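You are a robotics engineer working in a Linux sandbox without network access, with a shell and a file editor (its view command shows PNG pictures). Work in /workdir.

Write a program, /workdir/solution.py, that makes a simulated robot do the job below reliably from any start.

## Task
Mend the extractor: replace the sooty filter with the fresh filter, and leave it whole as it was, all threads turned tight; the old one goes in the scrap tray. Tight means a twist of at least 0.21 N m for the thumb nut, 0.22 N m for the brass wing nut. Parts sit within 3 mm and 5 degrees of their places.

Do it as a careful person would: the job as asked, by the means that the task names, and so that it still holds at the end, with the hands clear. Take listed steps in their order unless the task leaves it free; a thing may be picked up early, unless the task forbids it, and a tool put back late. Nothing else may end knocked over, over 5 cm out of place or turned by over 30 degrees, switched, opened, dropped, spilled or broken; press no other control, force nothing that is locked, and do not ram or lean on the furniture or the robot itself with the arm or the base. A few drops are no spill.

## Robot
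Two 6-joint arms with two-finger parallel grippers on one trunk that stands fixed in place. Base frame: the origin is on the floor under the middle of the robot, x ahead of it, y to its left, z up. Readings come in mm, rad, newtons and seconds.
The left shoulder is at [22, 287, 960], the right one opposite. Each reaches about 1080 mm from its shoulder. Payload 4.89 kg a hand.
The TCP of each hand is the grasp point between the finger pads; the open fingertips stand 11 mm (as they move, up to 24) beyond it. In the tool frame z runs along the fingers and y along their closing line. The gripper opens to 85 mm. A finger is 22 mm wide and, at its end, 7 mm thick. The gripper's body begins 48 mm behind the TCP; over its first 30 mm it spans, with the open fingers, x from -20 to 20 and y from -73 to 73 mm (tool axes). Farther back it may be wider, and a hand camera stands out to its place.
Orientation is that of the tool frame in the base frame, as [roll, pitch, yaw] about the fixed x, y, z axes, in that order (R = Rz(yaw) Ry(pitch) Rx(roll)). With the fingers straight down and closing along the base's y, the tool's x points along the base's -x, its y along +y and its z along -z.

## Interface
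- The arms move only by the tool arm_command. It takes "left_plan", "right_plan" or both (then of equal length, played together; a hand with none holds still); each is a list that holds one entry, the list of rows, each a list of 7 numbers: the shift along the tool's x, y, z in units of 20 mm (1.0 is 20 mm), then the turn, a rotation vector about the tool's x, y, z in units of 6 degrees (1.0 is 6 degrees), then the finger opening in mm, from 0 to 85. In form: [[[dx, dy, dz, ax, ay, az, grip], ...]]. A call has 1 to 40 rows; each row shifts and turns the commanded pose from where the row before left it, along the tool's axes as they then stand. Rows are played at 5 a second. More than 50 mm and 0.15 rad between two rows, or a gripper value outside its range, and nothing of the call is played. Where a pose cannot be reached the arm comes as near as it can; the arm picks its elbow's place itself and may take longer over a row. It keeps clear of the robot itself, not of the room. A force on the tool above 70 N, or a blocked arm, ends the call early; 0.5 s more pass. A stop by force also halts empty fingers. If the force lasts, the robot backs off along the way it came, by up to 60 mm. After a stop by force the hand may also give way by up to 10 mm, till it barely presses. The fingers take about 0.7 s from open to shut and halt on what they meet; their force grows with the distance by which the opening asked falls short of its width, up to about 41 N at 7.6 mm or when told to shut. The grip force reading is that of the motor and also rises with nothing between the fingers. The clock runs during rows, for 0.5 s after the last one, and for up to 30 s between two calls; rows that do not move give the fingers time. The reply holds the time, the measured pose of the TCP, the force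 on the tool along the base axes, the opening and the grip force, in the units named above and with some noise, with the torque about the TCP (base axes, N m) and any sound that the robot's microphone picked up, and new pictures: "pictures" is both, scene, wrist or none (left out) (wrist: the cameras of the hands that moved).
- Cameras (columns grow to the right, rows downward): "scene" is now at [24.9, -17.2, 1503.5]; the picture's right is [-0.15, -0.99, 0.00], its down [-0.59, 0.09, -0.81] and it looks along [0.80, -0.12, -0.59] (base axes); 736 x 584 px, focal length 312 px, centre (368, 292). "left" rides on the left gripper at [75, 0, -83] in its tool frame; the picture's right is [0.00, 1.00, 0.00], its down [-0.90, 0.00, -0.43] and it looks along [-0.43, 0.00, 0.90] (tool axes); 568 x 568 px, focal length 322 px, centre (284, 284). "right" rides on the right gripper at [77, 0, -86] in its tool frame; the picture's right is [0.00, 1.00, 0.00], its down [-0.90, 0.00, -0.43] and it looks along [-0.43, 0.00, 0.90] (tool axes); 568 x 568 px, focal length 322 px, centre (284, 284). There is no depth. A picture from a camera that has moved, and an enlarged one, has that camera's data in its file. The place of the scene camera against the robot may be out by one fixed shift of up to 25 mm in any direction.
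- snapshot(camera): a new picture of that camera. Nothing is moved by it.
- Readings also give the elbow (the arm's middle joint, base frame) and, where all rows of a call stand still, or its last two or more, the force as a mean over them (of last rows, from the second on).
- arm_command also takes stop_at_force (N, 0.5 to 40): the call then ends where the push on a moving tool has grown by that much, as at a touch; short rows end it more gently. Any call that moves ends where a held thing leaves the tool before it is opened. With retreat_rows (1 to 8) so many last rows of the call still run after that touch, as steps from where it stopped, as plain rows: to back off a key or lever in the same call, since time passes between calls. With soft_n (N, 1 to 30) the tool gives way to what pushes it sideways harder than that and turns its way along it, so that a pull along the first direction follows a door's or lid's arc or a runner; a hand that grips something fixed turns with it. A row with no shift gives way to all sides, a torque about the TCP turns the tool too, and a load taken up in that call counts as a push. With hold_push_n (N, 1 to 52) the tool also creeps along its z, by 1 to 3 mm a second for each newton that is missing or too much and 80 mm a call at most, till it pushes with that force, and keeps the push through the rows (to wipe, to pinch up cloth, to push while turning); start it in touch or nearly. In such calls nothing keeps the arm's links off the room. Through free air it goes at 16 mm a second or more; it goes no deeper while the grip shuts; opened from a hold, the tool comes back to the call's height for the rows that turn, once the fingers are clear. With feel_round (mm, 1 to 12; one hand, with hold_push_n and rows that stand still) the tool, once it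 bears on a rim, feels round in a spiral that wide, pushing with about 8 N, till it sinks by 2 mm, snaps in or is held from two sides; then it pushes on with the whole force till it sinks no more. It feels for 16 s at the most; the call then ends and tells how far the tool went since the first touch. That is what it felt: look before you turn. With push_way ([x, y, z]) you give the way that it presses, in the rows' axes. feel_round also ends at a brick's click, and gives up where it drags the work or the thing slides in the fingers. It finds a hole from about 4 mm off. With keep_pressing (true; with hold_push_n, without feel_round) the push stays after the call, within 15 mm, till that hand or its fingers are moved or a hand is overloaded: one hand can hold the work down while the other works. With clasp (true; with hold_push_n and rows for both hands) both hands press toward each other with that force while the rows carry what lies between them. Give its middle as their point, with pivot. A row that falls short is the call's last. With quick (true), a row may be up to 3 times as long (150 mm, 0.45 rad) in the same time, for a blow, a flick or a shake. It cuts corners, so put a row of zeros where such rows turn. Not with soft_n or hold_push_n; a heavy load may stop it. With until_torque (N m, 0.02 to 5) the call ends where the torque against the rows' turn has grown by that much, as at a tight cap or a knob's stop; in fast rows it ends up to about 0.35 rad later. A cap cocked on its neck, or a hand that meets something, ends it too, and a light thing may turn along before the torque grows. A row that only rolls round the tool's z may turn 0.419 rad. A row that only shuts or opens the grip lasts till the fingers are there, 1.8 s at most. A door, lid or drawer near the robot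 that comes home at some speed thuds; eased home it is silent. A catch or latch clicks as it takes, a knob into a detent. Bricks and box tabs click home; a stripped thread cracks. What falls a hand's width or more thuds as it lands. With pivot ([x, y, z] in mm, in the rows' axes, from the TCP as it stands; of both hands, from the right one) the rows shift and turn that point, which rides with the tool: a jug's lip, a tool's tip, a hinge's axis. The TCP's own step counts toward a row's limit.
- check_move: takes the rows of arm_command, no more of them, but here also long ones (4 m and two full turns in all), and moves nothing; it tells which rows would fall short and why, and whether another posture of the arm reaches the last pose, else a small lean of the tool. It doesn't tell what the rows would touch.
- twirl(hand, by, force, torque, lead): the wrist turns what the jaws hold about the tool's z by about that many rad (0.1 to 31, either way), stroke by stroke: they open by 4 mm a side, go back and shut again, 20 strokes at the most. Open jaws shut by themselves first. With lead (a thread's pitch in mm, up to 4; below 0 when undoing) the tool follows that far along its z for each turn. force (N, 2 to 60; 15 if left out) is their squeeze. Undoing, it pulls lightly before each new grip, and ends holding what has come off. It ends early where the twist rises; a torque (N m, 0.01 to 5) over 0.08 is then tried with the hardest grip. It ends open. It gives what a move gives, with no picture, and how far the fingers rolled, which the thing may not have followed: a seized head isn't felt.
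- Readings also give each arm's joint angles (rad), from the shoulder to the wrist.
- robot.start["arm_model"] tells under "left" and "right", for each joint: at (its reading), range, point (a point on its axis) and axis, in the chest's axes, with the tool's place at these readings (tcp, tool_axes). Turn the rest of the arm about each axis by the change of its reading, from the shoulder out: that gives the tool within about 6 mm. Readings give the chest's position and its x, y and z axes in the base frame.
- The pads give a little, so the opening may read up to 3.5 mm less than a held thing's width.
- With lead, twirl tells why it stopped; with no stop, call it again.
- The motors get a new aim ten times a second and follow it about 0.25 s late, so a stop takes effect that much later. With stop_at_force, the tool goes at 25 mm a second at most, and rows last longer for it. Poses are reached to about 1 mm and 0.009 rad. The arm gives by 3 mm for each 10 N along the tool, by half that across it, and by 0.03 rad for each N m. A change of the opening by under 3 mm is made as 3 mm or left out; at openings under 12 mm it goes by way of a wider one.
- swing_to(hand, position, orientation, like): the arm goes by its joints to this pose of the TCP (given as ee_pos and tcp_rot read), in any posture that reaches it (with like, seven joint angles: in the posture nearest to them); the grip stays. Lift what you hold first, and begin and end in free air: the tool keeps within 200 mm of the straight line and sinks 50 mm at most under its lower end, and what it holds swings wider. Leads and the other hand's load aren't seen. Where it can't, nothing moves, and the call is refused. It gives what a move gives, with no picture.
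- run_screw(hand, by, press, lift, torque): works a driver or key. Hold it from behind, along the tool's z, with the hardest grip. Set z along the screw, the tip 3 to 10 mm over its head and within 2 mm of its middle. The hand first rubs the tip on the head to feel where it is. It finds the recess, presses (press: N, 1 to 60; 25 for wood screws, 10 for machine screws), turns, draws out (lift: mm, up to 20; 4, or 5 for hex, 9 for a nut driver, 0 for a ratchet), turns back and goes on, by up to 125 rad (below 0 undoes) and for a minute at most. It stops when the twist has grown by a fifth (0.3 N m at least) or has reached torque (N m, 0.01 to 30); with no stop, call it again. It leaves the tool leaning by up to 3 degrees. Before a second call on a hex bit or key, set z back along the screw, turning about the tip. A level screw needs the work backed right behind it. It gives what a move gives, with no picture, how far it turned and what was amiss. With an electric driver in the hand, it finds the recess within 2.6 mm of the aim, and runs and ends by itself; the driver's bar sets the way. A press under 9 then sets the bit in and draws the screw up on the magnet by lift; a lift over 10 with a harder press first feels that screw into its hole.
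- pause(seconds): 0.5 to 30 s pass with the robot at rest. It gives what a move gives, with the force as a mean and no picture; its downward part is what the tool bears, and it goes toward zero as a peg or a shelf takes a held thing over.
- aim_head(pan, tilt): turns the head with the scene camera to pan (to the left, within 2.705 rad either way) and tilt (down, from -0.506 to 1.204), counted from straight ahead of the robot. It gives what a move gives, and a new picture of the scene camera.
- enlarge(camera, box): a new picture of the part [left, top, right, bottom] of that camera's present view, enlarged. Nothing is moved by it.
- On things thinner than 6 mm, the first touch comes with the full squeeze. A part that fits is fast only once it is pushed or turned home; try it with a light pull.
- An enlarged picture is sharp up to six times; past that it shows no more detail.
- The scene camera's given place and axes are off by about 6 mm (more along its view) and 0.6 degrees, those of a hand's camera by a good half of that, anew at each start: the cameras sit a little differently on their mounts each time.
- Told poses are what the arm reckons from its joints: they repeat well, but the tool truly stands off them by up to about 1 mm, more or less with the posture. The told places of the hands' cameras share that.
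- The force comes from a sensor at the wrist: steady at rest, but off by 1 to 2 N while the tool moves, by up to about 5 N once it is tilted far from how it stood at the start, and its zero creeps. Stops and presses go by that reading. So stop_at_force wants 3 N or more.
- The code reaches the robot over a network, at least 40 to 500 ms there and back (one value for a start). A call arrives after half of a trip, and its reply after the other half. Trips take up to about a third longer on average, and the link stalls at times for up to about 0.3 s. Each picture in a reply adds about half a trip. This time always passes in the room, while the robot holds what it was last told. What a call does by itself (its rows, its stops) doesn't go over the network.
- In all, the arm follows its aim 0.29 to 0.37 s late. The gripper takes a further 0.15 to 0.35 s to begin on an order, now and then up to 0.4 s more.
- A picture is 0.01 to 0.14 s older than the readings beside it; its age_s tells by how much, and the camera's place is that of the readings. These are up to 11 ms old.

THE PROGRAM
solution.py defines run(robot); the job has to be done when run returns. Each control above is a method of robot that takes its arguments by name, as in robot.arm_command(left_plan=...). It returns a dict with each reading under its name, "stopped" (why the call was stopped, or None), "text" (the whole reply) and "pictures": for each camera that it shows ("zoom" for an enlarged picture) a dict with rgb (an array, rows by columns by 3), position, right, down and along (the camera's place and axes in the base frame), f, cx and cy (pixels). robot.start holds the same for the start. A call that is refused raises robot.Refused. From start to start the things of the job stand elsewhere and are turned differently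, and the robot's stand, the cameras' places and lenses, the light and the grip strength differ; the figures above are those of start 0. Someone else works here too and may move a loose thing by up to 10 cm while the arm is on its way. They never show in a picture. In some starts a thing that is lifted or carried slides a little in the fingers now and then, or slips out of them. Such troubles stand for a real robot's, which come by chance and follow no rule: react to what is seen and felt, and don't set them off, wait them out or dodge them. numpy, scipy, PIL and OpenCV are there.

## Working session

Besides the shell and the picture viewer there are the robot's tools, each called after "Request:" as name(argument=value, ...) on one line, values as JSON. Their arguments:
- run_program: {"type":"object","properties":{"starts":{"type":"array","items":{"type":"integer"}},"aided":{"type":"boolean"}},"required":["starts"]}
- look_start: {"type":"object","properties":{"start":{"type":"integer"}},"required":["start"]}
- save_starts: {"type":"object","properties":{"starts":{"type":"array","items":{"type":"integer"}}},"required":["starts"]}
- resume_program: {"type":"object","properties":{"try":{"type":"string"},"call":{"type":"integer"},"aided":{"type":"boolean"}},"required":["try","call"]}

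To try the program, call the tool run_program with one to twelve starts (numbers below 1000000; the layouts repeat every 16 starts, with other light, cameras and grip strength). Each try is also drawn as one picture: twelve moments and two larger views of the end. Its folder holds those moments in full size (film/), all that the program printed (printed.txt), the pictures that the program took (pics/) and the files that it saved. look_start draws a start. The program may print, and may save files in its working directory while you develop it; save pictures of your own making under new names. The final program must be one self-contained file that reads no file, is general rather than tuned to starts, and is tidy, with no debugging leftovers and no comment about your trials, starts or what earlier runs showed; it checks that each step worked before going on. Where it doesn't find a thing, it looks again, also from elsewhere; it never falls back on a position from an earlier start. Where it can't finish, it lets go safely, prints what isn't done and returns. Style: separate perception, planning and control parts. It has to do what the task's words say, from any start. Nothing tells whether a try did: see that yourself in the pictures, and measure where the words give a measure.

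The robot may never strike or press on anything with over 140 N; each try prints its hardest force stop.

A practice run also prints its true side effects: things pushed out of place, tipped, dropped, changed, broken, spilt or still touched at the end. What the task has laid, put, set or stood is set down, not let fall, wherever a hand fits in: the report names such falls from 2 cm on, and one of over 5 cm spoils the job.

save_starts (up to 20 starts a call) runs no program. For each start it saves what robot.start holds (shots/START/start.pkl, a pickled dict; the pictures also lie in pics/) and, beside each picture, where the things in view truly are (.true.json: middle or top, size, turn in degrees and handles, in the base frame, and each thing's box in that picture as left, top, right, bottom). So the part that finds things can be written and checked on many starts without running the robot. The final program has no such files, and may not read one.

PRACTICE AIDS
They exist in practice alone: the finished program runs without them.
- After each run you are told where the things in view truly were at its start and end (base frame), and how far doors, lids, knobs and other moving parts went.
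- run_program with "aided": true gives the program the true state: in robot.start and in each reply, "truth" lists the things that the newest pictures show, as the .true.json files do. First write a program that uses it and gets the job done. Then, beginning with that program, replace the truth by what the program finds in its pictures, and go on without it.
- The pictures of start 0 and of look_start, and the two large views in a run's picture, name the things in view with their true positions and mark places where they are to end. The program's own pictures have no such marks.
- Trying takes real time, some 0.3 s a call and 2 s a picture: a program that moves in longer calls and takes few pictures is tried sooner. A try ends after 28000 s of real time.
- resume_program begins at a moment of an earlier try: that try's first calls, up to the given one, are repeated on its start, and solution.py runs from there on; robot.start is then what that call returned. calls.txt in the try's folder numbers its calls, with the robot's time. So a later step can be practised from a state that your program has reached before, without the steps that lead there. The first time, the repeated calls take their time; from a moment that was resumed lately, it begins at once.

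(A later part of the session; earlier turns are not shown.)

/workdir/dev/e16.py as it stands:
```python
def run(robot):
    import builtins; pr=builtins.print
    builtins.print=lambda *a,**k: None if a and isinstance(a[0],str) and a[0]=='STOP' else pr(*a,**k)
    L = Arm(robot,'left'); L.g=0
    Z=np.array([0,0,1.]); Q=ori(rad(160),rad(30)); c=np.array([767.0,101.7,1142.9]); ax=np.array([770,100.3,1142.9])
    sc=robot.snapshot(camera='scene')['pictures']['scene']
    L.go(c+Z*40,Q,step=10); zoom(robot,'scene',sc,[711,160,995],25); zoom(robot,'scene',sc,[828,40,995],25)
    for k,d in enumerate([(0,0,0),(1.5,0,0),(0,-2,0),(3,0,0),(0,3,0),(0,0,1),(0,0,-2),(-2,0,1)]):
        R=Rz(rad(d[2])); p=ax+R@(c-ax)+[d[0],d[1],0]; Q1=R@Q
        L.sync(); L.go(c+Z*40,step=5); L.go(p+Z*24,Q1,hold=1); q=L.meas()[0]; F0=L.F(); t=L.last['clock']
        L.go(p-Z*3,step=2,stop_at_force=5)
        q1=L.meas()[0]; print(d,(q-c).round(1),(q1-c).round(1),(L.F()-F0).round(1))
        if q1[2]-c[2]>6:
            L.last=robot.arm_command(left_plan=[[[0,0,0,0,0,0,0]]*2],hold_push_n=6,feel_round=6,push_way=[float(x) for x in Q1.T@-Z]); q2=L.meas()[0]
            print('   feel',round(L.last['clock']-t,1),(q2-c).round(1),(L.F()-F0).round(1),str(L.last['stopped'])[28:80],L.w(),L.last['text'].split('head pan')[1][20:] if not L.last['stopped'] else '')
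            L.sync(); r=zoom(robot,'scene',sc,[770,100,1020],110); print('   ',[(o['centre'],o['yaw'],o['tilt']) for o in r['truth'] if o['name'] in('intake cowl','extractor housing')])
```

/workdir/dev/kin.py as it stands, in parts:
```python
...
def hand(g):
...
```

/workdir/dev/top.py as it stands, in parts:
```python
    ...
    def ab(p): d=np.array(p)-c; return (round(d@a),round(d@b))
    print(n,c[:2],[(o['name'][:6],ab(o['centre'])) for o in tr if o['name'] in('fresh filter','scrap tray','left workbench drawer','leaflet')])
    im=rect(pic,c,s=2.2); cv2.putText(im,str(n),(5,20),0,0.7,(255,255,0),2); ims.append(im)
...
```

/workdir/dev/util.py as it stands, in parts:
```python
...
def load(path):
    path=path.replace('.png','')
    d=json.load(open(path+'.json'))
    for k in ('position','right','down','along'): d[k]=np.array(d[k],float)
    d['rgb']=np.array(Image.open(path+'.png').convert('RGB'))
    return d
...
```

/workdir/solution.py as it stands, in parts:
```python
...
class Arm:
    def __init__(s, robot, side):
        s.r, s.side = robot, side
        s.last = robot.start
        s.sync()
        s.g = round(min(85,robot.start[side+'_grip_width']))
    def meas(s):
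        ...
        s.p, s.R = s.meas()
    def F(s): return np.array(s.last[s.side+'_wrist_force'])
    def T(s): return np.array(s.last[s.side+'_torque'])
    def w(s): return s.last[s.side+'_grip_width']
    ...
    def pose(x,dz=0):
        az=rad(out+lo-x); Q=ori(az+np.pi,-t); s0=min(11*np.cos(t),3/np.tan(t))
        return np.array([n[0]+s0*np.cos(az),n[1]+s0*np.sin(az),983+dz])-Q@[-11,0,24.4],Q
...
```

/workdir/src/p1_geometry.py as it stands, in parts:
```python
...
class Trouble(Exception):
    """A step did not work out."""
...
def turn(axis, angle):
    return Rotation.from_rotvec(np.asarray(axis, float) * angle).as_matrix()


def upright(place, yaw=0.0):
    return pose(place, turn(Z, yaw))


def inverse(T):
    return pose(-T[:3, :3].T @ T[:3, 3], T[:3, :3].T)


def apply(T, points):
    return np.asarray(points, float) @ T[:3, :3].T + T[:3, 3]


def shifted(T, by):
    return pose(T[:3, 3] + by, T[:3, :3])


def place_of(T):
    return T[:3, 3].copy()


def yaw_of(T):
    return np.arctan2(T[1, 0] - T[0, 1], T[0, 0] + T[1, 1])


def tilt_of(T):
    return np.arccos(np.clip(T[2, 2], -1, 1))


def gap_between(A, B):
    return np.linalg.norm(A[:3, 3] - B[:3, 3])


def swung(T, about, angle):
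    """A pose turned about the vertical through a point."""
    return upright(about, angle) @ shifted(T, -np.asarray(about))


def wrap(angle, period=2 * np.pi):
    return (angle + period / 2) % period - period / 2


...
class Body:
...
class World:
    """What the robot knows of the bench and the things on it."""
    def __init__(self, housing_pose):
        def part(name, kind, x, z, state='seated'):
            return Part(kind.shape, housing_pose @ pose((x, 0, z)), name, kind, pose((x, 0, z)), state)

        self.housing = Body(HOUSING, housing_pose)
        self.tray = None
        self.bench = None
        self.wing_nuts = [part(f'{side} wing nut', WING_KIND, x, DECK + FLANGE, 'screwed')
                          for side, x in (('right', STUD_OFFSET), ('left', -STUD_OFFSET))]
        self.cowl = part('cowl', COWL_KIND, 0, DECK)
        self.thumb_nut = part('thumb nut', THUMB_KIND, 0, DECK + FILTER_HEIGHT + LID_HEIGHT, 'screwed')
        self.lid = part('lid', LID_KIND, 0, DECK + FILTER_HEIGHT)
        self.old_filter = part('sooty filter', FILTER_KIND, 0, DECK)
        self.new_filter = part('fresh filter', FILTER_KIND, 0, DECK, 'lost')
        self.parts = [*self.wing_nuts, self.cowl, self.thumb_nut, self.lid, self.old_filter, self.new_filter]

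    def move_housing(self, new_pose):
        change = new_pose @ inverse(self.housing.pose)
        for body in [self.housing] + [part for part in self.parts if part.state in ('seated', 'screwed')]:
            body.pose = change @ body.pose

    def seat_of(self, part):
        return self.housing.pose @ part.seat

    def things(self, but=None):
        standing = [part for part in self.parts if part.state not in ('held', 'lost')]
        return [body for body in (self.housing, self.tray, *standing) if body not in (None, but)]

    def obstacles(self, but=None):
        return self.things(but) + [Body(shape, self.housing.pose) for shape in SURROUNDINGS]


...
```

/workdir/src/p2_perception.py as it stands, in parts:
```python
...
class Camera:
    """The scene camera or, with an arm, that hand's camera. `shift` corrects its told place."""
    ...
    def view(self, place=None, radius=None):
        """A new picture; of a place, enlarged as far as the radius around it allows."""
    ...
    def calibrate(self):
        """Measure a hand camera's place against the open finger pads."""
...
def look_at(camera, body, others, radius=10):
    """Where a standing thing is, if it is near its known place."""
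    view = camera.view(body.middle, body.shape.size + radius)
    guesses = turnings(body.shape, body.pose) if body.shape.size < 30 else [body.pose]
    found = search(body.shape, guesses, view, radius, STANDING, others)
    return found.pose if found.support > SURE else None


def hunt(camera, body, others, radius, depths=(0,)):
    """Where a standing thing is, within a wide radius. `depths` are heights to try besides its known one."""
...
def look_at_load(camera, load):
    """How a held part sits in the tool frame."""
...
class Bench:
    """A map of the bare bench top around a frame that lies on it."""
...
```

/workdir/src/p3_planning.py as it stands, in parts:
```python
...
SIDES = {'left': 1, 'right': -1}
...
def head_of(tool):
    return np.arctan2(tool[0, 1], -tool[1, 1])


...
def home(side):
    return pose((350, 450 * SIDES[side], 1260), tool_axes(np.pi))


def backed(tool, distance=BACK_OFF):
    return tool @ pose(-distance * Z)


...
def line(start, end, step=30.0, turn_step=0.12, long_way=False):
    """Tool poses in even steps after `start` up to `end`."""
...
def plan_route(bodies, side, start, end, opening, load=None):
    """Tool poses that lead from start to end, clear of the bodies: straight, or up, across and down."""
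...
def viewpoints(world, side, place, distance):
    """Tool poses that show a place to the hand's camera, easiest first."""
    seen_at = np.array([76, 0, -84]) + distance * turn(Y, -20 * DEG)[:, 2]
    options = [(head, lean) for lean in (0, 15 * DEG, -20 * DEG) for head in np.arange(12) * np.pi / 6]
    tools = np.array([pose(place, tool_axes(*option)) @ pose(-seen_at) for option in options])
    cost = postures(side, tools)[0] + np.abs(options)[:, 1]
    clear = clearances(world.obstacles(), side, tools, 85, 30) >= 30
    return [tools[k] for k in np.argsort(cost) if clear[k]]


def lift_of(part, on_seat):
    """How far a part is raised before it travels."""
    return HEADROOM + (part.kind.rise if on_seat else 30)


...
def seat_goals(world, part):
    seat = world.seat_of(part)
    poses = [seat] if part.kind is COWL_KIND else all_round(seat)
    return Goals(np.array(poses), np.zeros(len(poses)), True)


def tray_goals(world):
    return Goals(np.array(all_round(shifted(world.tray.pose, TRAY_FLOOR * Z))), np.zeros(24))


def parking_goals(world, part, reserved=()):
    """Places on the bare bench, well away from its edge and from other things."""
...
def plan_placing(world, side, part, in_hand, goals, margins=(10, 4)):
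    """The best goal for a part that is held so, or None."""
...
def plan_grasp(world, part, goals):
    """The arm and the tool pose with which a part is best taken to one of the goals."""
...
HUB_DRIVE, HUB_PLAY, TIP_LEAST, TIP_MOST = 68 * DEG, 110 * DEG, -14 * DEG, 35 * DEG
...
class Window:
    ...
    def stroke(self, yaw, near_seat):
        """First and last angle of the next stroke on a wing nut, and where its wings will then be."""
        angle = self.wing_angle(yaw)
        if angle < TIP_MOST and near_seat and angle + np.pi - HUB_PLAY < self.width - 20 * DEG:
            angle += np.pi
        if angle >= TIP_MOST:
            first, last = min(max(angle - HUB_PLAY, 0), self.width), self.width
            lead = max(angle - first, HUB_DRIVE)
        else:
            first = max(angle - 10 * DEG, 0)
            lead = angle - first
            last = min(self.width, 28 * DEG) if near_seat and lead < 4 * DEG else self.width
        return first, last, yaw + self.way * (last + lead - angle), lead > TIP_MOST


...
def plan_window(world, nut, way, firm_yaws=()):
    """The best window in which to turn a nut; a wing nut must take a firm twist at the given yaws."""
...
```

```bash
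cd /workdir; cat runs/020_start7/printed.txt | cut -c1-160 | tail -16; cat > src/p4_control.py <<'EOF'


# =============================================================================
# Control
# =============================================================================

class Arm:
    """One arm: its readings, its camera, what it holds, and its motions."""

    def __init__(self, robot, side):
        self.robot, self.side = robot, side
        self.opening, self.part, self.load = 85, None, None
        self.note(robot.start)
        self.aim = self.pose
        self.camera = Camera(robot, self)

    def note(self, reply):
        def reading(name):
            return np.array(reply[f'{self.side}_{name}'], float)

        self.pose = pose(reading('ee_pos'), Rotation.from_euler('xyz', reading('tcp_rot')).as_matrix())
        self.force = reading('mean force' if f'{self.side}_mean force' in reply else 'wrist_force')
        self.torque, self.width = reading('torque'), float(reading('grip_width'))

    def play(self, poses, opening=None, **options):
        """Pass through poses, one to a row. Returns why the robot stopped early, or None."""
        self.opening = self.opening if opening is None else opening
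        for first in range(0, len(poses), 40):
            rows = []
            for T in poses[first:first + 40]:
                step = inverse(self.aim) @ T
                shift = step[:3, 3].round(1)
                rows.append([*shift / 20, *Rotation.from_matrix(step[:3, :3]).as_rotvec() / (6 * DEG), self.opening])
                self.aim = pose(apply(self.aim, shift), T[:3, :3])
            reply = self.robot.arm_command(**{f'{self.side}_plan': [np.array(rows).tolist()]}, **options)
            self.note(reply)
            if reply['stopped'] or 'short' in reply['text'] or 'feel_round' in options:
                self.aim = self.pose
            if self.part and self.width < self.part.kind.width - 6:
                part = self.let_go_of('lost')
                raise Trouble(f'the {part.name} slipped out of the fingers')
            if reply['stopped']:
                return reply['stopped']
        return None

    def follow(self, poses, opening=None, **options):
        """Play poses from where the unloaded tool truly is, and come to rest."""
        self.aim = self.pose
        return self.play(poses + poses[-1:], opening, **options)

    def move(self, target, step=30.0, **options):
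        return self.follow(line(self.pose, target, step), **options)

    def grip(self, opening):
        self.play([self.aim] * 3, opening)

    def take(self, part, part_pose):
        self.part, self.load = part, Body(part.shape, inverse(self.pose) @ part_pose)
        part.state = 'held'

    def let_go_of(self, state):
        part = self.part
        part.pose, part.state = self.pose @ self.load.pose, state
        self.part = self.load = None
        return part

    def lower(self, tool, catch, depth):
        """Go down till a touch, slowly from the height `catch` over a pose to `depth` below it. Returns the height."""
        if self.pose[2, 3] < tool[2, 3] + catch + 8 or not self.move(shifted(tool, (catch + 5) * Z), 5, stop_at_force=8):
            if not self.move(shifted(tool, -depth * Z), 2, stop_at_force=4):
                return -np.inf
        return self.pose[2, 3] - tool[2, 3]

    def feel_in(self, width):
        """Press a held part down and feel round till it sinks over its pins."""
        self.play([self.aim] * 2, hold_push_n=6, feel_round=width, push_way=(-self.pose[2, :3]).tolist())


class Turner:
    """Turns a nut stroke by stroke, with a hand that stands round it with open fingers."""
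    FIRM, ENOUGH = 0.45, 0.3

    def __init__(self, world, arm, nut, window):
        self.world, self.arm, self.nut, self.window = world, arm, nut, window
        self.pivot, self.angle = place_of(nut.pose)[:2], window.entry
        self.idle_readings = []
        self.expected_yaw, self.stalls = yaw_of(nut.pose), -1

    @property
    def height(self):
        return self.nut.pose[2, 3] - self.world.seat_of(self.nut)[2, 3]

    def tool(self, angle, climb=0.0):
        return self.window.tool((*self.pivot, self.nut.pose[2, 3] + climb), angle)

    def swing(self, angle, step, opening, rest=0, **options):
        count = int(abs(angle - self.angle) / step) + 1
        climb = 0 if opening else self.window.way * (angle - self.angle) * PITCH / (2 * np.pi)
        poses = [self.tool(self.angle + share * (angle - self.angle), share * climb)
                 for share in np.arange(1 if opening or self.arm.opening == 0 else 0, count + 1) / count]
        stopped = self.arm.play(poses + poses[-1:] * rest, opening, **options)
        turned = self.window.way * (head_of(self.arm.pose) - self.window.start) - angle
        self.angle = angle + wrap(turned + np.pi / 2) - np.pi / 2 if stopped else angle
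        return stopped

    def reading(self):
        return np.array([self.arm.force, self.arm.torque]) @ self.arm.pose[:3, :3]

    def effort(self):
        """The force on the hand, and the twist that it puts on the nut."""
        force, torque = (self.reading() - np.mean(self.idle_readings[-6:], 0)) @ self.arm.pose[:3, :3].T
        lever = (place_of(self.arm.pose) - (*self.pivot, 0)) / 1000
        return force, -self.window.way * (torque + np.cross(lever, force))[2]

    def count(self, angle):
        """Note that the nut has turned by an angle."""
        height = np.clip(self.height + angle * PITCH / (2 * np.pi), 0, self.nut.kind.lead + 1.5)
        self.nut.pose = shifted(swung(self.nut.pose, place_of(self.nut.pose), angle), (height - self.height) * Z)

    def look_at_wings(self):
        seen = look_at(self.arm.camera, self.nut, self.world.things(but=self.nut), 6)
        yaw = self.expected_yaw + (0 if seen is None else wrap(yaw_of(seen) - self.expected_yaw, np.pi))
        turned = wrap(yaw - yaw_of(self.nut.pose))
        self.count(turned)
        self.stalls = self.stalls + 1 if self.window.way * turned < 5 * DEG else 0
        if self.stalls > 2:
            raise Trouble(f'the {self.nut.name} does not turn')

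    def centre_on_thread(self, first):
        """Shift the pivot the way that eases the sideways force after a stroke."""
        along, later = (turn(Z, self.window.start + self.window.way * angle)[:2, 0] for angle in (first, self.angle))
        strain = 4.0 * (np.eye(2) - np.outer(later, along))
        step = np.linalg.solve(strain.T @ strain + 16 * np.eye(2), strain.T @ self.effort()[0][:2])
        self.pivot = self.pivot + np.clip(step, -0.7, 0.7)

    def stroke(self, **options):
        """Open, go back, shut and turn. Returns whether the grip is on the nut's hub, and whether the turn was stopped."""
        arm, kind = self.arm, self.nut.kind
        arm.play([self.tool(self.angle)] * 3, kind.opening)
        self.idle_readings.append(self.reading())
        if gap_between(arm.aim, arm.pose) > 1.2:
            arm.aim = arm.pose
        first, last = 0, self.window.width
        if kind is WING_KIND:
            self.look_at_wings()
            near_seat = self.window.way < 0 and self.height < 1
            first, last, self.expected_yaw = self.window.stroke(yaw_of(self.nut.pose), near_seat)
        if self.swing(first, 22 * DEG, kind.opening, quick=True):
            raise Trouble(f'the hand met something beside the {self.nut.name}')
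        stopped = self.swing(last, 8 * DEG, 0, 3, **options)
        if arm.width < kind.width - 6 or (stopped and not options):
            raise Trouble(f'the grip on the {self.nut.name} failed')
        if kind is WING_KIND:
            self.expected_yaw -= self.window.way * (last - self.angle)
        else:
            self.count(self.window.way * (self.angle - first))
        if not stopped and abs(self.effort()[1]) < 0.15:
            self.centre_on_thread(first)
        return arm.width < kind.width + 3, bool(stopped)

    def comes_off(self):
        """Pull lightly; a nut that is off its thread stays in the hand."""
        tool = self.tool(self.angle)
        if self.arm.play([shifted(tool, z * Z) for z in (*range(1, 7), *range(8, 22, 2))], stop_at_force=4.5):
            self.arm.play(line(self.arm.aim, tool, 2))
            return False
        self.arm.take(self.nut, self.arm.pose @ inverse(self.window.grip))
        return True

    def stroke_limit(self):
        return int(10 * 2 * np.pi / (0.7 * self.window.width))

    def undo(self):
        for _ in range(self.stroke_limit()):
            on_hub, _ = self.stroke()
            if on_hub and self.height > self.nut.kind.lead and self.comes_off():
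                return
        raise Trouble(f'the {self.nut.name} does not come off')

    def steady_twist(self):
        twists = [self.effort()[1]]
        while len(twists) < 3 and np.mean(twists) > self.ENOUGH:
            self.arm.play([self.arm.aim] * 2)
            twists.append(self.effort()[1])
        return np.mean(twists)

    def nip_up(self):
        """Turn on in small steps while the nut resists. Returns the greatest twist."""
        twists = [self.steady_twist()]
        while max(twists) < self.FIRM and self.angle < self.window.width and (len(twists) < 4 or max(twists[-3:]) > 0.12):
            self.swing(self.angle + 4 * DEG, 5 * DEG, 0, 2)
            self.expected_yaw += self.window.way * 4 * DEG
            twists.append(self.steady_twist())
        return max(twists)

    def do_up(self):
        """Returns the twist with which the nut was turned tight."""
        firm_strokes = 0
        for _ in range(self.stroke_limit()):
            _, stopped = self.stroke(until_torque=0.2)
            twist = self.nip_up() if stopped or self.effort()[1] > 0.15 else 0
            firm_strokes += twist > self.ENOUGH
            if twist >= self.FIRM or firm_strokes == 2:
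                return twist
        raise Trouble(f'the {self.nut.name} does not come tight')


class Hands:
    """What the two arms can do with the things of the world."""

    def __init__(self, robot):
        self.arms = {side: Arm(robot, side) for side in SIDES}
        self.scene = Camera(robot)
        self.world = None

    def holder_of(self, part):
        return next((arm for arm in self.arms.values() if arm.part is part), None)

    def travel(self, arm, target, opening=None):
        for other in self.arms.values():
            if other is not arm and gap_between(target, home(arm.side)) > 1:
                self.rest(other)
        width = round(max(arm.width, opening or 0))
        route = plan_route(self.world.obstacles(), arm.side, arm.pose, target, min(width, 85), arm.load)
        if arm.follow(route, opening) or gap_between(arm.pose, target) > 12:
            raise Trouble(f'the {arm.side} hand was held up on its way')

    def rest(self, arm):
        if gap_between(arm.pose, home(arm.side)) > 20:
            self.travel(arm, home(arm.side))

    def in_sight(self, arm, but):
        """The known things that may hide another from a hand's camera."""
        return self.world.things(but) + ([Body(arm.load.shape, arm.pose @ arm.load.pose)] if arm.load else [])

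    def vantages(self, arm, place, radius):
        """Yield one camera after another that shows the surroundings of a place."""
        yield arm.camera
        self.rest(arm)
        yield self.scene
        around = [turn(Z, angle)[:, 0] for angle in np.arange(5) * 0.4 * np.pi]
        for count, spot in enumerate([place] + [place + 0.6 * radius * way for way in around]):
            for looker in [arm] + [other for other in self.arms.values() if other is not arm and not arm.part]:
                tools = viewpoints(self.world, looker.side, spot, 340)
                if tools:
                    self.travel(looker, tools[count % min(3, len(tools))])
                    yield looker.camera
                    break

    def find(self, body, arm, radius, name):
        for camera in self.vantages(arm, body.middle, radius):
            found = hunt(camera, body, self.in_sight(arm, but=body), radius)
            if found is not None:
                return found
        raise Trouble(f'the {name} is nowhere to be seen')

    def confirm(self, body, arm, name):
        """Look at a thing from where the hand is. False if it is not where it was thought to be."""
        found = look_at(arm.camera, body, self.in_sight(arm, but=body))
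        agrees = found is not None and gap_between(found, body.pose) < 4 and (
            body.shape.is_round or abs(wrap(yaw_of(found) - yaw_of(body.pose))) < 12 * DEG)
        if body is not self.world.housing and getattr(body, 'state', 'loose') != 'loose' and not agrees:
            self.confirm(self.world.housing, arm, 'housing')
        elif found is None:
            found = self.find(body, arm, 130, name)
        if body is self.world.housing:
            self.world.move_housing(found)
        elif found is not None:
            body.pose = found
        return agrees

    def approach(self, arm, part, grip):
        """Bring open fingers round a part, as seen now. False if the part is not where it was thought to be."""
        self.travel(arm, backed(part.pose @ grip), part.kind.opening)
        if not self.confirm(part, arm, part.name):
            return False
        arm.move(backed(part.pose @ grip, 30), 10)
        if arm.move(part.pose @ grip, 4, stop_at_force=5):
            raise Trouble(f'the fingers met something at the {part.name}')
        seen = look_at(arm.camera, part, self.world.things(but=part), 6)
        if seen is None or gap_between(seen, part.pose) > 4:
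            self.draw_back(arm)
            return False
        part.pose = seen
        return True

    def draw_back(self, arm):
        arm.move(backed(arm.pose), 12)

    def pick(self, part, goals):
        """Take a part in a grip that suits the goals, and lift it free. Returns the arm."""
        for _ in range(5):
            plan = plan_grasp(self.world, part, goals())
            if plan is None:
                raise Trouble(f'no hand can take the {part.name} to its place')
            arm, grip = self.arms[plan[0]], inverse(part.pose) @ plan[1]
            if self.approach(arm, part, grip):
                break
        else:
            raise Trouble(f'the {part.name} is not found again where it was seen')
        arm.move(part.pose @ grip)
        arm.grip(0)
        if abs(arm.width - part.kind.width) > 4:
            raise Trouble(f'the grip on the {part.name} failed')
        lift = lift_of(part, part.state == 'seated')
        arm.take(part, arm.pose @ inverse(grip))
        if arm.play(line(arm.aim, shifted(arm.aim, lift * Z), 5), stop_at_force=14):
            raise Trouble(f'the {part.name} sticks')
        return arm

    def check_load(self, arm):
        seen = look_at_load(arm.camera, arm.load)
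        if seen is not None:
            arm.load = Body(arm.load.shape, seen)

    def hover(self, arm, goals, target=None):
        """Carry the held part over a goal, which lies in or on the target if one is given. Returns the goal."""
        for _ in range(4):
            choice = goals()
            goal = plan_placing(self.world, arm.side, arm.part, arm.load.pose, choice)
            if goal is None:
                raise Trouble(f'the {arm.side} hand cannot bring the {arm.part.name} to its place')
            above = pose(lift_of(arm.part, choice.on_seat) * Z)
            self.travel(arm, above @ goal @ inverse(arm.load.pose))
            if target:
                on_target = inverse(target.pose) @ goal
                if not self.confirm(target, arm, f'place for the {arm.part.name}'):
                    continue
                goal = target.pose @ on_target
            self.check_load(arm)
            arm.move(above @ goal @ inverse(arm.load.pose), 10)
            return goal
        raise Trouble(f'the place for the {arm.part.name} is not found again where it was seen')

    def release(self, arm, state, part_pose):
        part = arm.let_go_of(state)
        part.pose = part_pose
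        arm.grip(part.kind.opening)
        self.draw_back(arm)
        if not self.confirm(part, arm, part.name):
            raise Trouble(f'the {part.name} did not stay where it was put')

    def set_down(self, arm, goals, target=None):
        goal = self.hover(arm, goals, target)
        height = arm.lower(goal @ inverse(arm.load.pose), 4, 7)
        if abs(height) > 7:
            raise Trouble(f'the {arm.part.name} found no footing')
        self.release(arm, 'loose', goal)

    def put_on(self, arm):
        """Lower the held part over its pin or pins on the extractor."""
        part, kind = arm.part, arm.part.kind
        goal = self.hover(arm, lambda: seat_goals(self.world, part), self.world.housing)
        tool = goal @ inverse(arm.load.pose)
        caught = kind.lead + min((kind.rim - kind.lead) / 2, 6)
        height = arm.lower(tool, kind.rim, 5 - kind.lead)
        if caught < height < kind.rim + 6:
            arm.feel_in(6 if kind is COWL_KIND else 4)
            height = arm.pose[2, 3] - tool[2, 3]
        if not kind.lead - 5 < height < caught:
            raise Trouble(f'the {part.name} did not go on')
        self.release(arm, 'seated', shifted(goal, kind.lead * Z))

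    def turner(self, nut, way):
        """Bring a hand round a nut that sits on its thread."""
        for _ in range(4):
            yaw, housing_yaw = yaw_of(nut.pose), yaw_of(self.world.housing.pose)
            if nut.kind is not WING_KIND:
                firm_yaws = []
            elif nut.pose[2, 3] < self.world.seat_of(nut)[2, 3] + 1.5:
                firm_yaws = [yaw, yaw + way * 8 * DEG]
            else:
                firm_yaws = [housing_yaw + nut.tight_yaw + angle * DEG for angle in (-5, 30)] if way < 0 else []
            window = plan_window(self.world, nut, way, firm_yaws)
            arm, height = self.arms[window.side], nut.pose[2, 3]
            if self.approach(arm, nut, inverse(nut.pose) @ window.tool(place_of(nut.pose), window.entry)):
                nut.state = 'screwed'
                if nut.tight_yaw is None:
                    nut.tight_yaw = yaw_of(nut.pose) - housing_yaw
                return Turner(self.world, arm, nut, window)
        raise Trouble(f'the {nut.name} is not found on its thread')

    def unscrew(self, nut):
        turner = self.turner(nut, 1)
        turner.undo()
        return turner.arm

    def screw_tight(self, nut):
        turner = self.turner(nut, -1)
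        twist = turner.do_up()
        turner.arm.grip(nut.kind.opening)
        self.draw_back(turner.arm)
        return twist
EOF
cat > src/p5_job.py <<'EOF'


# =============================================================================
# The job
# =============================================================================

USUAL_WORK_PLACE = np.array([680.0, 0.0, 900.0])


class Job:
    def __init__(self, robot):
        self.hands = Hands(robot)
        self.world = None
        self.reserved = []

    def find_extractor(self):
        """Roughly, with the head camera."""
        scene = self.hands.scene
        for count, angle in enumerate(np.array([0, 0, 35, -35, 70, -70]) * DEG):
            guess = upright(turn(Z, angle) @ USUAL_WORK_PLACE)
            if count:
                scene.aim(place_of(guess))
            found = hunt(scene, Body(CLOSED_EXTRACTOR, guess), [], 400, (0, -50, 50))
            if found is not None:
                faces_robot = found[:2, 1] @ found[:2, 3] > 0
                return found if faces_robot else found @ upright((0, 0, 0), np.pi)
        raise Trouble('the extractor is nowhere to be seen')

    def measure_extractor(self, arm):
        """Closely, with a hand's camera, which is calibrated on the way."""
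        world = self.world
        extractor = Body(CLOSED_EXTRACTOR, world.housing.pose)
        for tool in viewpoints(world, arm.side, extractor.middle, 350)[:4]:
            self.hands.travel(arm, tool, 85)
            found = hunt(arm.camera, extractor, [], 60, (0, -20, 20)) if arm.camera.calibrate() else None
            if found is not None:
                return world.move_housing(found)
        raise Trouble(f'the {arm.side} camera does not show the extractor')

    def survey(self):
        hands = self.hands
        for arm in hands.arms.values():
            arm.move(home(arm.side))
        rough = self.find_extractor()
        world = self.world = hands.world = World(rough)
        for arm in hands.arms.values():
            self.measure_extractor(arm)
            hands.rest(arm)
        frame = world.housing.pose
        hands.scene.shift = hands.scene.shift + place_of(frame) - place_of(rough)
        world.bench = Bench(hands.scene.view(place_of(frame), 480), frame)
        tray, world.new_filter.pose = Body(TRAY, frame), frame
        for body, name in ((tray, 'scrap tray'), (world.new_filter, 'fresh filter')):
            found = hunt(hands.scene, body, world.things(), 420)
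            body.pose = hands.find(body, hands.arms['left'], 420, name) if found is None else found
            world.tray = tray
        world.new_filter.state = 'loose'
        self.reserved = [Body(COWL, parking_goals(world, world.cowl).poses[0])]

    def take_off(self, part):
        """Take a part off the extractor and set it on the bench, or in the scrap tray."""
        hands, world = self.hands, self.world
        is_scrap = part is world.old_filter

        def goals():
            return tray_goals(world) if is_scrap else parking_goals(world, part, self.reserved)

        if part is world.cowl:
            self.reserved = []
        arm = hands.holder_of(part) or (hands.unscrew(part) if part.state == 'screwed' else hands.pick(part, goals))
        hands.set_down(arm, goals, world.tray if is_scrap else None)

    def put_back(self, part):
        """Fit a part from the bench to the extractor; turn it tight if it is a nut."""
        hands, world = self.hands, self.world
        if part.state in ('loose', 'held'):
            hands.put_on(hands.holder_of(part) or hands.pick(part, lambda: seat_goals(world, part)))
        if part.kind.lead:
            print(f'The {part.name} is tight at {hands.screw_tight(part):.2f} N m.')

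    def do(self):
        self.survey()
        world = self.world
        inner = [world.cowl, world.thumb_nut, world.lid]
        for part in [*world.wing_nuts, *inner, world.old_filter]:
            self.take_off(part)
        for part in [world.new_filter, *inner[::-1], *world.wing_nuts[::-1]]:
            self.put_back(part)
        for arm in self.hands.arms.values():
            self.hands.rest(arm)


def run(robot):
    try:
        Job(robot).do()
    except Trouble as trouble:
        print(f'Not done: {trouble}.')
EOF
python - <<'EOF'
s=open('/workdir/src/p3_planning.py').read()
s=s.replace("return first, last, yaw + self.way * (last + lead - angle), lead > TIP_MOST","return first, last, yaw + self.way * (last + lead - angle)")
s=s.replace("for lean in (0, 15 * DEG, -20 * DEG) for head","for lean in np.array([0, 15, 30]) * DEG for head")
open('/workdir/src/p3_planning.py','w').write(s)
EOF
cat > dev/hooks.py <<'EOF'


# ---- development hooks (not part of the final program) ----
import time as _time, pickle as _pickle, traceback as _tb, sys as _sys
np.set_printoptions(precision=1, suppress=True, linewidth=200)
_S = dict(clock=0, truth=[], calls=0, pics=0, t0=_time.time())
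_NAMES = {id(HOUSING): ('extractor housing', 95.5), id(CLOSED_EXTRACTOR): ('intake cowl', 162), id(COWL): ('intake cowl', 86), id(FILTER): ('filter', 42.5),
          id(LID): ('filter lid', 8), id(THUMB_NUT): ('thumb nut', 9), id(WING_NUT): ('brass wing nut', 10.5), id(TRAY): ('scrap tray', 15)}
def _log(*a): print('%6.1f #%d' % (_S['clock'], _S['calls']), *a, flush=True)
def _d(T): return '%s y%.0f t%.0f' % (T[:3, 3].round(1), yaw_of(T) / DEG, tilt_of(T) / DEG)
def _t(T): return '%s h%.0f l%.0f' % (T[:3, 3].round(1), head_of(T) / DEG % 360, np.degrees(np.arcsin(-T[2, 0])))
def _err(shape, T):
    if id(shape) not in _NAMES: return ''
    name, h = _NAMES[id(shape)]
    c = apply(T, (0, 0, h))
    os_ = [o for o in _S['truth'] if o['name'].endswith(name) and 'centre' in o]
    if not os_: return 'no truth'
    o = min(os_, key=lambda o: np.linalg.norm(o['centre'] - c))
    return 'ERR %s yaw %.0f truetilt %s' % (c - o['centre'], 0 if shape.is_round else wrap(yaw_of(T) - o['yaw'] * DEG, np.pi) / DEG, o['tilt'])
class _Robot:
    def __init__(s, r): s.r = r; s.start = r.start; s.Refused = r.Refused
    def __getattr__(s, name):
        f = getattr(s.r, name)
        def g(**k):
            rep = f(**k); _S['calls'] += 1; _S['clock'] = rep.get('clock', _S['clock'])
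            if rep.get('pictures'):
                _S['pics'] += 1
                t = rep.get('truth', []); _S['truth'] = t['things'] if isinstance(t, dict) else t
            for l in rep['text'].split('\n'):
                if 'heard' in l or 'short' in l: _log('   !!', l[:150])
            if rep.get('stopped') and not ('stop_at_force' in k or 'until_torque' in k) or 'left the tool' in str(rep.get('stopped')): _log('   !! stopped', rep['stopped'][:150])
            return rep
        return g
_search = search
def search(shape, guesses, view, radius, doubt, others=()):
    r = _search(shape, guesses, view, radius, doubt, others)
    caller = _sys._getframe(1).f_code.co_name + '<' + _sys._getframe(2).f_code.co_name
    line_ = '%s %s p%d sup %.2f %s %s' % (caller, _NAMES.get(id(shape), ('pads',))[0], _S['pics'], r.support, _d(r.pose), _err(shape, r.pose))
    if 'wings' in caller: _S['wing'] = 'p%d sup %.2f y%.0f z%.1f %s' % (_S['pics'], r.support, yaw_of(r.pose) / DEG, r.pose[2, 3], _err(shape, r.pose))
    else: _log('  ', line_)
    _S.setdefault('fits', []).append(dict(call=_S['calls'], caller=caller, name=_NAMES.get(id(shape), ('pads',))[0], camera=view.camera, hand=None if view.hand is None else view.hand.pose, guesses=guesses, pose=r.pose, support=r.support,
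                                          others=[(_NAMES.get(id(o.shape), ('?',))[0], o.pose) for o in others], truth=_S['truth'], radius=radius, doubt=doubt, width=_S.get('width')))
    return r
def _wrap(cls, name, before=None, after=None):
    f = getattr(cls, name)
    def g(*a, **k):
        if before: before(*a, **k)
        r = f(*a, **k)
        if after: after(r, *a, **k)
        return r
    setattr(cls, name, g)
_wrap(Camera, 'view', lambda s, *a: _S.update(width=s.arm.width if s.arm else None))
_wrap(Hands, 'travel', None, lambda r, s, arm, T, *a: _log('travel', arm.side, _t(T), 'off %.1f' % gap_between(arm.pose, T)))
_wrap(Arm, 'lower', None, lambda r, s, T, *a: _log('lower -> %.1f' % r, 'lat', (s.pose - T)[:2, 3], 'w', s.width))
_wrap(Arm, 'feel_in', lambda s, *a: _S.update(p=s.pose), lambda r, s, *a: _log('FEEL moved', (s.pose - _S['p'])[:3, 3], 'w', s.width))
_wrap(Job, 'take_off', lambda s, p: _log('=== take off', p.name, 'real %.0f' % (_time.time() - _S['t0'])))
_wrap(Job, 'put_back', lambda s, p: _log('=== put back', p.name, 'real %.0f' % (_time.time() - _S['t0'])))
_wrap(Turner, '__init__', lambda s, w, arm, nut, W: _log('window', W.side, 'start %.0f W %.0f' % (W.start / DEG, W.width / DEG), _t(arm.pose)))
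_wrap(Turner, 'stroke', None, lambda r, s, **k: _log('  stroke h%.1f a%.0f w%.1f' % (s.height, s.angle / DEG, s.arm.width), 'STOP' * r[1], 'F', s.effort()[0], 'tw %.2f' % s.effort()[1], 'piv', s.pivot, 'st', s.stalls, _S.pop('wing', '')))
_wrap(Turner, 'steady_twist', None, lambda r, s: _log('    nip a%.0f tw %.2f w %.1f' % (s.angle / DEG, r, s.arm.width), s.effort()[0]))
_wrap(Turner, 'comes_off', None, lambda r, s: _log('  pull', r))
_run = run
def run(robot):
    try: _run(_Robot(robot))
    except Exception: _tb.print_exc(file=_sys.stdout)
    _pickle.dump(_S.get('fits'), open('fits.pkl', 'wb'))
    _log('END real %.0f pics %d' % (_time.time() - _S['t0'], _S['pics']))
EOF
cat > build.sh <<'EOF'
#!/bin/bash
cd /workdir
if [ "$1" = final ]; then cat src/p*.py > solution.py; else cat src/p*.py dev/hooks.py $@ > solution.py; fi
python -m py_compile solution.py && wc -l solution.py
EOF
chmod +x build.sh; cat > dev/only_survey.py <<'EOF'
def _do(self):
    self.survey(); w=self.world
    _pickle.dump(dict(housing=w.housing.pose,tray=w.tray.pose,filt=w.new_filter.pose,frame=w.bench.frame,rooms=w.bench.rooms),open('world.pkl','wb'))
    _log('cowl spot',_d(inverse(w.housing.pose)@self.reserved[0].pose),'filter',_d(inverse(w.housing.pose)@w.new_filter.pose))
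Job.do=_do
EOF
./build.sh dev/only_survey.py
```

```text
10 784.8 [-1.5  0.3  3. ] [-3.3 -1.   4.2] [-0.01  0.26  0.02] 29.2
STOP stopped in row 30 (left hand): the torque grew by the amount asked; the commanded pose is now the measured one
11 796.4 [-2.7  2.3  0.4] [ 0.6 -0.1 -0.5] [ 0.    0.07 -0.19] 29.2
head 79.6984293026975
 t 796.4 p [ 769.7   99.1 1102.9] e [0. 0. 0.] [0. 0. 0.] F [0.6, -0.1, -0.5] T [0.0, 0.07, -0.19] w 29.2 gf 32.8
[('thumb nut', [770.0, 100.0, 1086.0], -27.0, 0)]
0 [ 0.03 -0.09  0.2 ] [-0.9  0.9  0.4] 29.2 []
1 [ 0.04 -0.22  0.25] [-2.1  0.7 -0.1] 29.2 []
2 [0.01 0.08 0.25] [0.1 0.  0.1] 29.2 []
3 [-0.05  0.2   0.72] [ 0.7 -0.2  0.1] 29.2 []
4 [-0.02  0.13  0.49] [ 0.6  0.  -0.7] 29.5 []
5 [0.02 0.07 0.36] [-0.2  0.1  0.3] 30.0 []
6 [-0.14  0.09  0.34] [-1.8  0.1  0.1] 30.0 []
7 [0.01 0.08 0.24] [-2.6  0.5  0. ] 29.5 []
[('filter lid', [771.0, 100.0, 1069.0], -46.0, 0), ('thumb nut', [770.0, 100.0, 1086.0], -42.0, 0), ('sooty filter', [771.0, 100.0, 1018.0], -46.0, 0), ('extrac
 t 810.0 p [ 769.8   98.6 1102.9] e [ 0.1 -0.5  0. ] [-0.  -0.   0.2] F [-0.1, 0.1, 1.0] T [-0.02, -0.01, -0.01] w 50.5 gf 0.2
1566 solution.py
```

Request:
run_program(starts=[0,3], aided=true)

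```text
start 0: the program ran to its end; ended at 82 s after 43 calls; force stops 0; side effects: none; picture: runs/025_start0/film.png
truly, at the start (base frame, mm): fresh filter middle [609.0, -179.0, 942.0], turned 86.0 degrees; intake cowl middle [698.0, -38.0, 1062.0], turned -45.0 degrees; brass wing nut middle [639.0, 21.0, 990.0], turned -45.0 degrees; brass wing nut middle [757.0, -96.0, 990.0], turned -45.0 degrees; fume scrap top [546.0, 114.0, 904.0], turned -45.0 degrees; scrap tray middle [546.0, 114.0, 915.0], turned -45.0 degrees; leaflet middle [764.0, 240.0, 1020.0], turned -47.0 degrees
truly, at the end (base frame, mm): fresh filter middle [609.0, -179.0, 942.0], turned 86.0 degrees; intake cowl middle [698.0, -38.0, 1062.0], turned -45.0 degrees; brass wing nut middle [639.0, 21.0, 990.0], turned -45.0 degrees; brass wing nut middle [757.0, -96.0, 990.0], turned -45.0 degrees; fume scrap top [546.0, 114.0, 904.0], turned -45.0 degrees; leaflet middle [764.0, 240.0, 1020.0], turned -47.0 degrees; scrap tray middle [546.0, 114.0, 915.0], turned -45.0 degrees; extractor housing middle [698.0, -38.0, 995.0], turned -45.0 degrees; ear defenders middle [969.0, 49.0, 941.0], turned 45.0 degrees; left workbench drawer middle [719.0, -160.0, 778.0], slid to 0.0 (shut 0.0, open 415.0)
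truly, parts that move: left workbench drawer slides from 0 (shut) to 415 (open) mm: 0 at the start, 0 to 0 on the way, 0 at the end
. ] y-43 t0 ERR [-9.6  6.  41. ] yaw 2 truetilt 0
  18.4 #7 travel left [ 626.    18.9 1265.1] h150 l15 off 1.7
  18.4 #8    calibrate<measure_extractor pads p5 sup 0.84 [-4.8  2.4 12.9] y0 t0 
  18.4 #10    hunt<measure_extractor intake cowl p7 sup 0.74 [698.2 -38.1 901.1] y-45 t0 ERR [ 0.2 -0.1  1.1] yaw 0 truetilt 0
  26.2 #11 travel left [ 350.  450. 1260.] h180 l-0 off 1.9
  30.4 #12 travel right [ 606.7  -90.9 1250.7] h210 l15 off 1.3
  30.4 #13    calibrate<measure_extractor pads p8 sup 0.84 [-4.2 -5.6  0.4] y0 t0 
  30.4 #15    hunt<measure_extractor intake cowl p10 sup 0.68 [698.4 -38.5 900.2] y-45 t0 ERR [ 0.4 -0.5  0.2] yaw 0 truetilt 0
  37.7 #16 travel right [ 350. -450. 1260.] h180 l-0 off 0.4
  37.7 #19    hunt<survey scrap tray p13 sup 0.44 [539.9 113.5 901.1] y-45 t0 no truth
  37.7 #20    hunt<survey scrap tray p14 sup 0.35 [566.7 107.9 899.7] y-135 t0 no truth
  37.7 #21    hunt<survey scrap tray p15 sup 0.35 [499.7 153.7 900.8] y-45 t0 no truth
  37.7 #23    hunt<find scrap tray p17 sup 0.40 [546.2 113.8 900.3] y-44 t0 no truth
  37.7 #24    hunt<find scrap tray p18 sup 0.20 [553.7  92.2 900.1] y-54 t0 no truth
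  37.7 #25    hunt<find scrap tray p19 sup 0.35 [543.  113.4 899.9] y-45 t0 no truth
  37.7 #27    hunt<find scrap tray p21 sup 0.36 [540.8 114.  900.4] y-45 t0 no truth
  37.7 #28    hunt<find scrap tray p22 sup 0.34 [566.5 107.8 899.8] y-135 t0 no truth
  37.7 #29    hunt<find scrap tray p23 sup 0.35 [499.7 153.7 900.8] y-45 t0 no truth
  58.9 #30 travel left [ 611.9   11.4 1132.2] h150 l15 off 2.1
  58.9 #32    hunt<find scrap tray p25 sup 0.42 [578.1  81.9 900.4] y-45 t0 ERR [ 32.1 -32.1   0.4] yaw -0 truetilt 0
  64.6 #33 travel left [ 350.  450. 1260.] h180 l-0 off 0.7
  70.1 #34 travel right [ 863.9  -88.5 1132.2] h210 l15 off 2.6
  76.0 #36 travel right [ 350. -450. 1260.] h180 l-0 off 1.3
  80.3 #37 travel left [ 644.1  124.8 1099. ] h210 l30 off 1.0
  80.3 #39    hunt<find scrap tray p28 sup 0.83 [546.3 113.8 899.7] y-45 t0 ERR [ 0.3 -0.2 -0.3] yaw 0 truetilt 0
  80.3 #41    hunt<survey filter p30 sup 0.62 [ 606.6 -181.5  900.3] y-45 t0 ERR [-2.4 -2.5  0.8] yaw 0 truetilt 0
  80.3 #42    hunt<survey filter p31 sup 0.23 [ 955.8 -228.4  900.2] y-45 t0 ERR [346.8 -49.4   0.7] yaw 0 truetilt 0
  80.3 #43    hunt<survey filter p32 sup 0.23 [457.4 254.3 900.3] y-45 t0 ERR [-151.6  433.3    0.8] yaw 0 truetilt 0
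  80.3 #43 cowl spot [ 320. -140.    0.] y90 t0 filter [  34.8 -166.3    0.1] y-0 t0
  80.3 #43 END real 62 pics 32

start 3: the program ran to its end; ended at 109 s after 76 calls; force stops 0; side effects: none; picture: runs/025_start3/film.png
truly, at the start (base frame, mm): fresh filter middle [813.0, -158.0, 942.0], turned -70.0 degrees; intake cowl middle [769.0, 33.0, 1062.0], turned -45.0 degrees; brass wing nut middle [710.0, 92.0, 990.0], turned -45.0 degrees; brass wing nut middle [827.0, -26.0, 990.0], turned -45.0 degrees; fume scrap top [617.0, 185.0, 904.0], turned -45.0 degrees; scrap tray middle [617.0, 185.0, 915.0], turned -45.0 degrees
truly, at the end (base frame, mm): fresh filter middle [813.0, -158.0, 942.0], turned -70.0 degrees; intake cowl middle [769.0, 33.0, 1062.0], turned -45.0 degrees; brass wing nut middle [710.0, 92.0, 990.0], turned -45.0 degrees; brass wing nut middle [827.0, -26.0, 990.0], turned -45.0 degrees; fume scrap top [617.0, 185.0, 904.0], turned -45.0 degrees; extractor housing middle [769.0, 33.0, 995.0], turned -45.0 degrees; blue plug middle [882.0, -392.0, 907.0], turned 45.0 degrees; red plug middle [925.0, -364.0, 907.0], turned 45.0 degrees; green plug middle [953.0, -321.0, 907.0], turned 45.0 degrees; left workbench drawer middle [789.0, -89.0, 778.0], slid to 0.0 (shut 0.0, open 415.0); yellow plug middle [988.0, -286.0, 907.0], turned 45.0 degrees
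truly, parts that move: left workbench drawer slides from 0 (shut) to 415 (open) mm: 0 at the start, 0 to 0 on the way, 0 at the end
 [187.5  -7.3   2.9] yaw 0 truetilt 0
  73.4 #47 travel left [ 680.9   84.  1161.8] h150 l15 off 0.5
  73.4 #49    hunt<find filter p39 sup 0.19 [ 806.8 -151.2  901.7] y-45 t0 ERR [-6.2  6.8  2.2] yaw 0 truetilt 0
  73.4 #50    hunt<find filter p40 sup 0.26 [ 690.6 -306.4  902.2] y-45 t0 ERR [-122.4 -148.4    2.7] yaw 0 truetilt 0
  73.4 #51    hunt<find filter p41 sup 0.15 [1029.4  126.6  902.1] y-45 t0 ERR [216.4 284.6   2.6] yaw 0 truetilt 0
  79.2 #52 travel left [ 350.  450. 1260.] h180 l-0 off 1.1
  85.0 #53 travel right [ 887.2  -42.2 1128.6] h210 l30 off 2.6
  85.0 #55    hunt<find filter p43 sup 0.15 [1011.2 -163.3  902.3] y-45 t0 ERR [198.2  -5.3   2.8] yaw 0 truetilt 0
  85.0 #56    hunt<find filter p44 sup 0.18 [1050.5 -120.7  902.5] y-45 t0 ERR [237.5  37.3   3. ] yaw 0 truetilt 0
  85.0 #57    hunt<find filter p45 sup 0.14 [1099.4 -151.8  902.1] y-45 t0 ERR [286.4   6.2   2.6] yaw 0 truetilt 0
  92.1 #58 travel right [ 350. -450. 1260.] h180 l-0 off 1.7
  96.5 #59 travel left [ 713.1  197.5 1128.6] h210 l30 off 2.4
  96.5 #61    hunt<find filter p47 sup 0.20 [1061.   109.6  901.8] y-45 t0 ERR [248.  267.6   2.3] yaw 0 truetilt 0
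  96.5 #62    hunt<find filter p48 sup 0.18 [1082.2  103.   902.5] y-45 t0 ERR [269.2 261.    3. ] yaw 0 truetilt 0
  96.5 #63    hunt<find filter p49 sup 0.15 [1115.8   84.5  902.2] y-45 t0 ERR [302.8 242.5   2.7] yaw 0 truetilt 0
 100.3 #64 travel left [ 523.2  182.2 1180.3] h180 l-0 off 1.2
 100.3 #66    hunt<find filter p51 sup 0.12 [401.8 159.9 902.4] y-45 t0 ERR [-411.2  317.9    2.9] yaw 0 truetilt 0
 100.3 #67    hunt<find filter p52 sup 0.20 [374.9 132.9 902.7] y-45 t0 ERR [-438.1  290.9    3.2] yaw 0 truetilt 0
 100.3 #68    hunt<find filter p53 sup 0.27 [786.8 382.4 901.8] y-45 t0 ERR [-26.2 540.4   2.3] yaw 0 truetilt 0
 104.6 #69 travel left [ 543.4  -79.1 1180.3] h120 l-0 off 1.5
 104.6 #71    hunt<find filter p55 sup 0.21 [ 812.9 -169.7  902.2] y-45 t0 ERR [ -0.1 -11.7   2.7] yaw 0 truetilt 0
 104.6 #72    hunt<find filter p56 sup 0.19 [ 803.4 -153.9  902.5] y-45 t0 ERR [-9.6  4.1  3. ] yaw 0 truetilt 0
 104.6 #73    hunt<find filter p57 sup 0.24 [ 842.1 -168.   902.3] y-45 t0 ERR [ 29.1 -10.    2.8] yaw 0 truetilt 0
 109.0 #74 travel left [ 692.6 -205.6 1128.6] h180 l30 off 0.6
 109.0 #76    hunt<find filter p59 sup 0.68 [ 812.2 -158.6  900.2] y-45 t0 ERR [-0.8 -0.6  0.7] yaw 0 truetilt 0
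 109.0 #76 cowl spot [-120. -200.    0.] y0 t0 filter [ 167.3 -105.7   -2.1] y-0 t0
 109.0 #76 END real 85 pics 59
```

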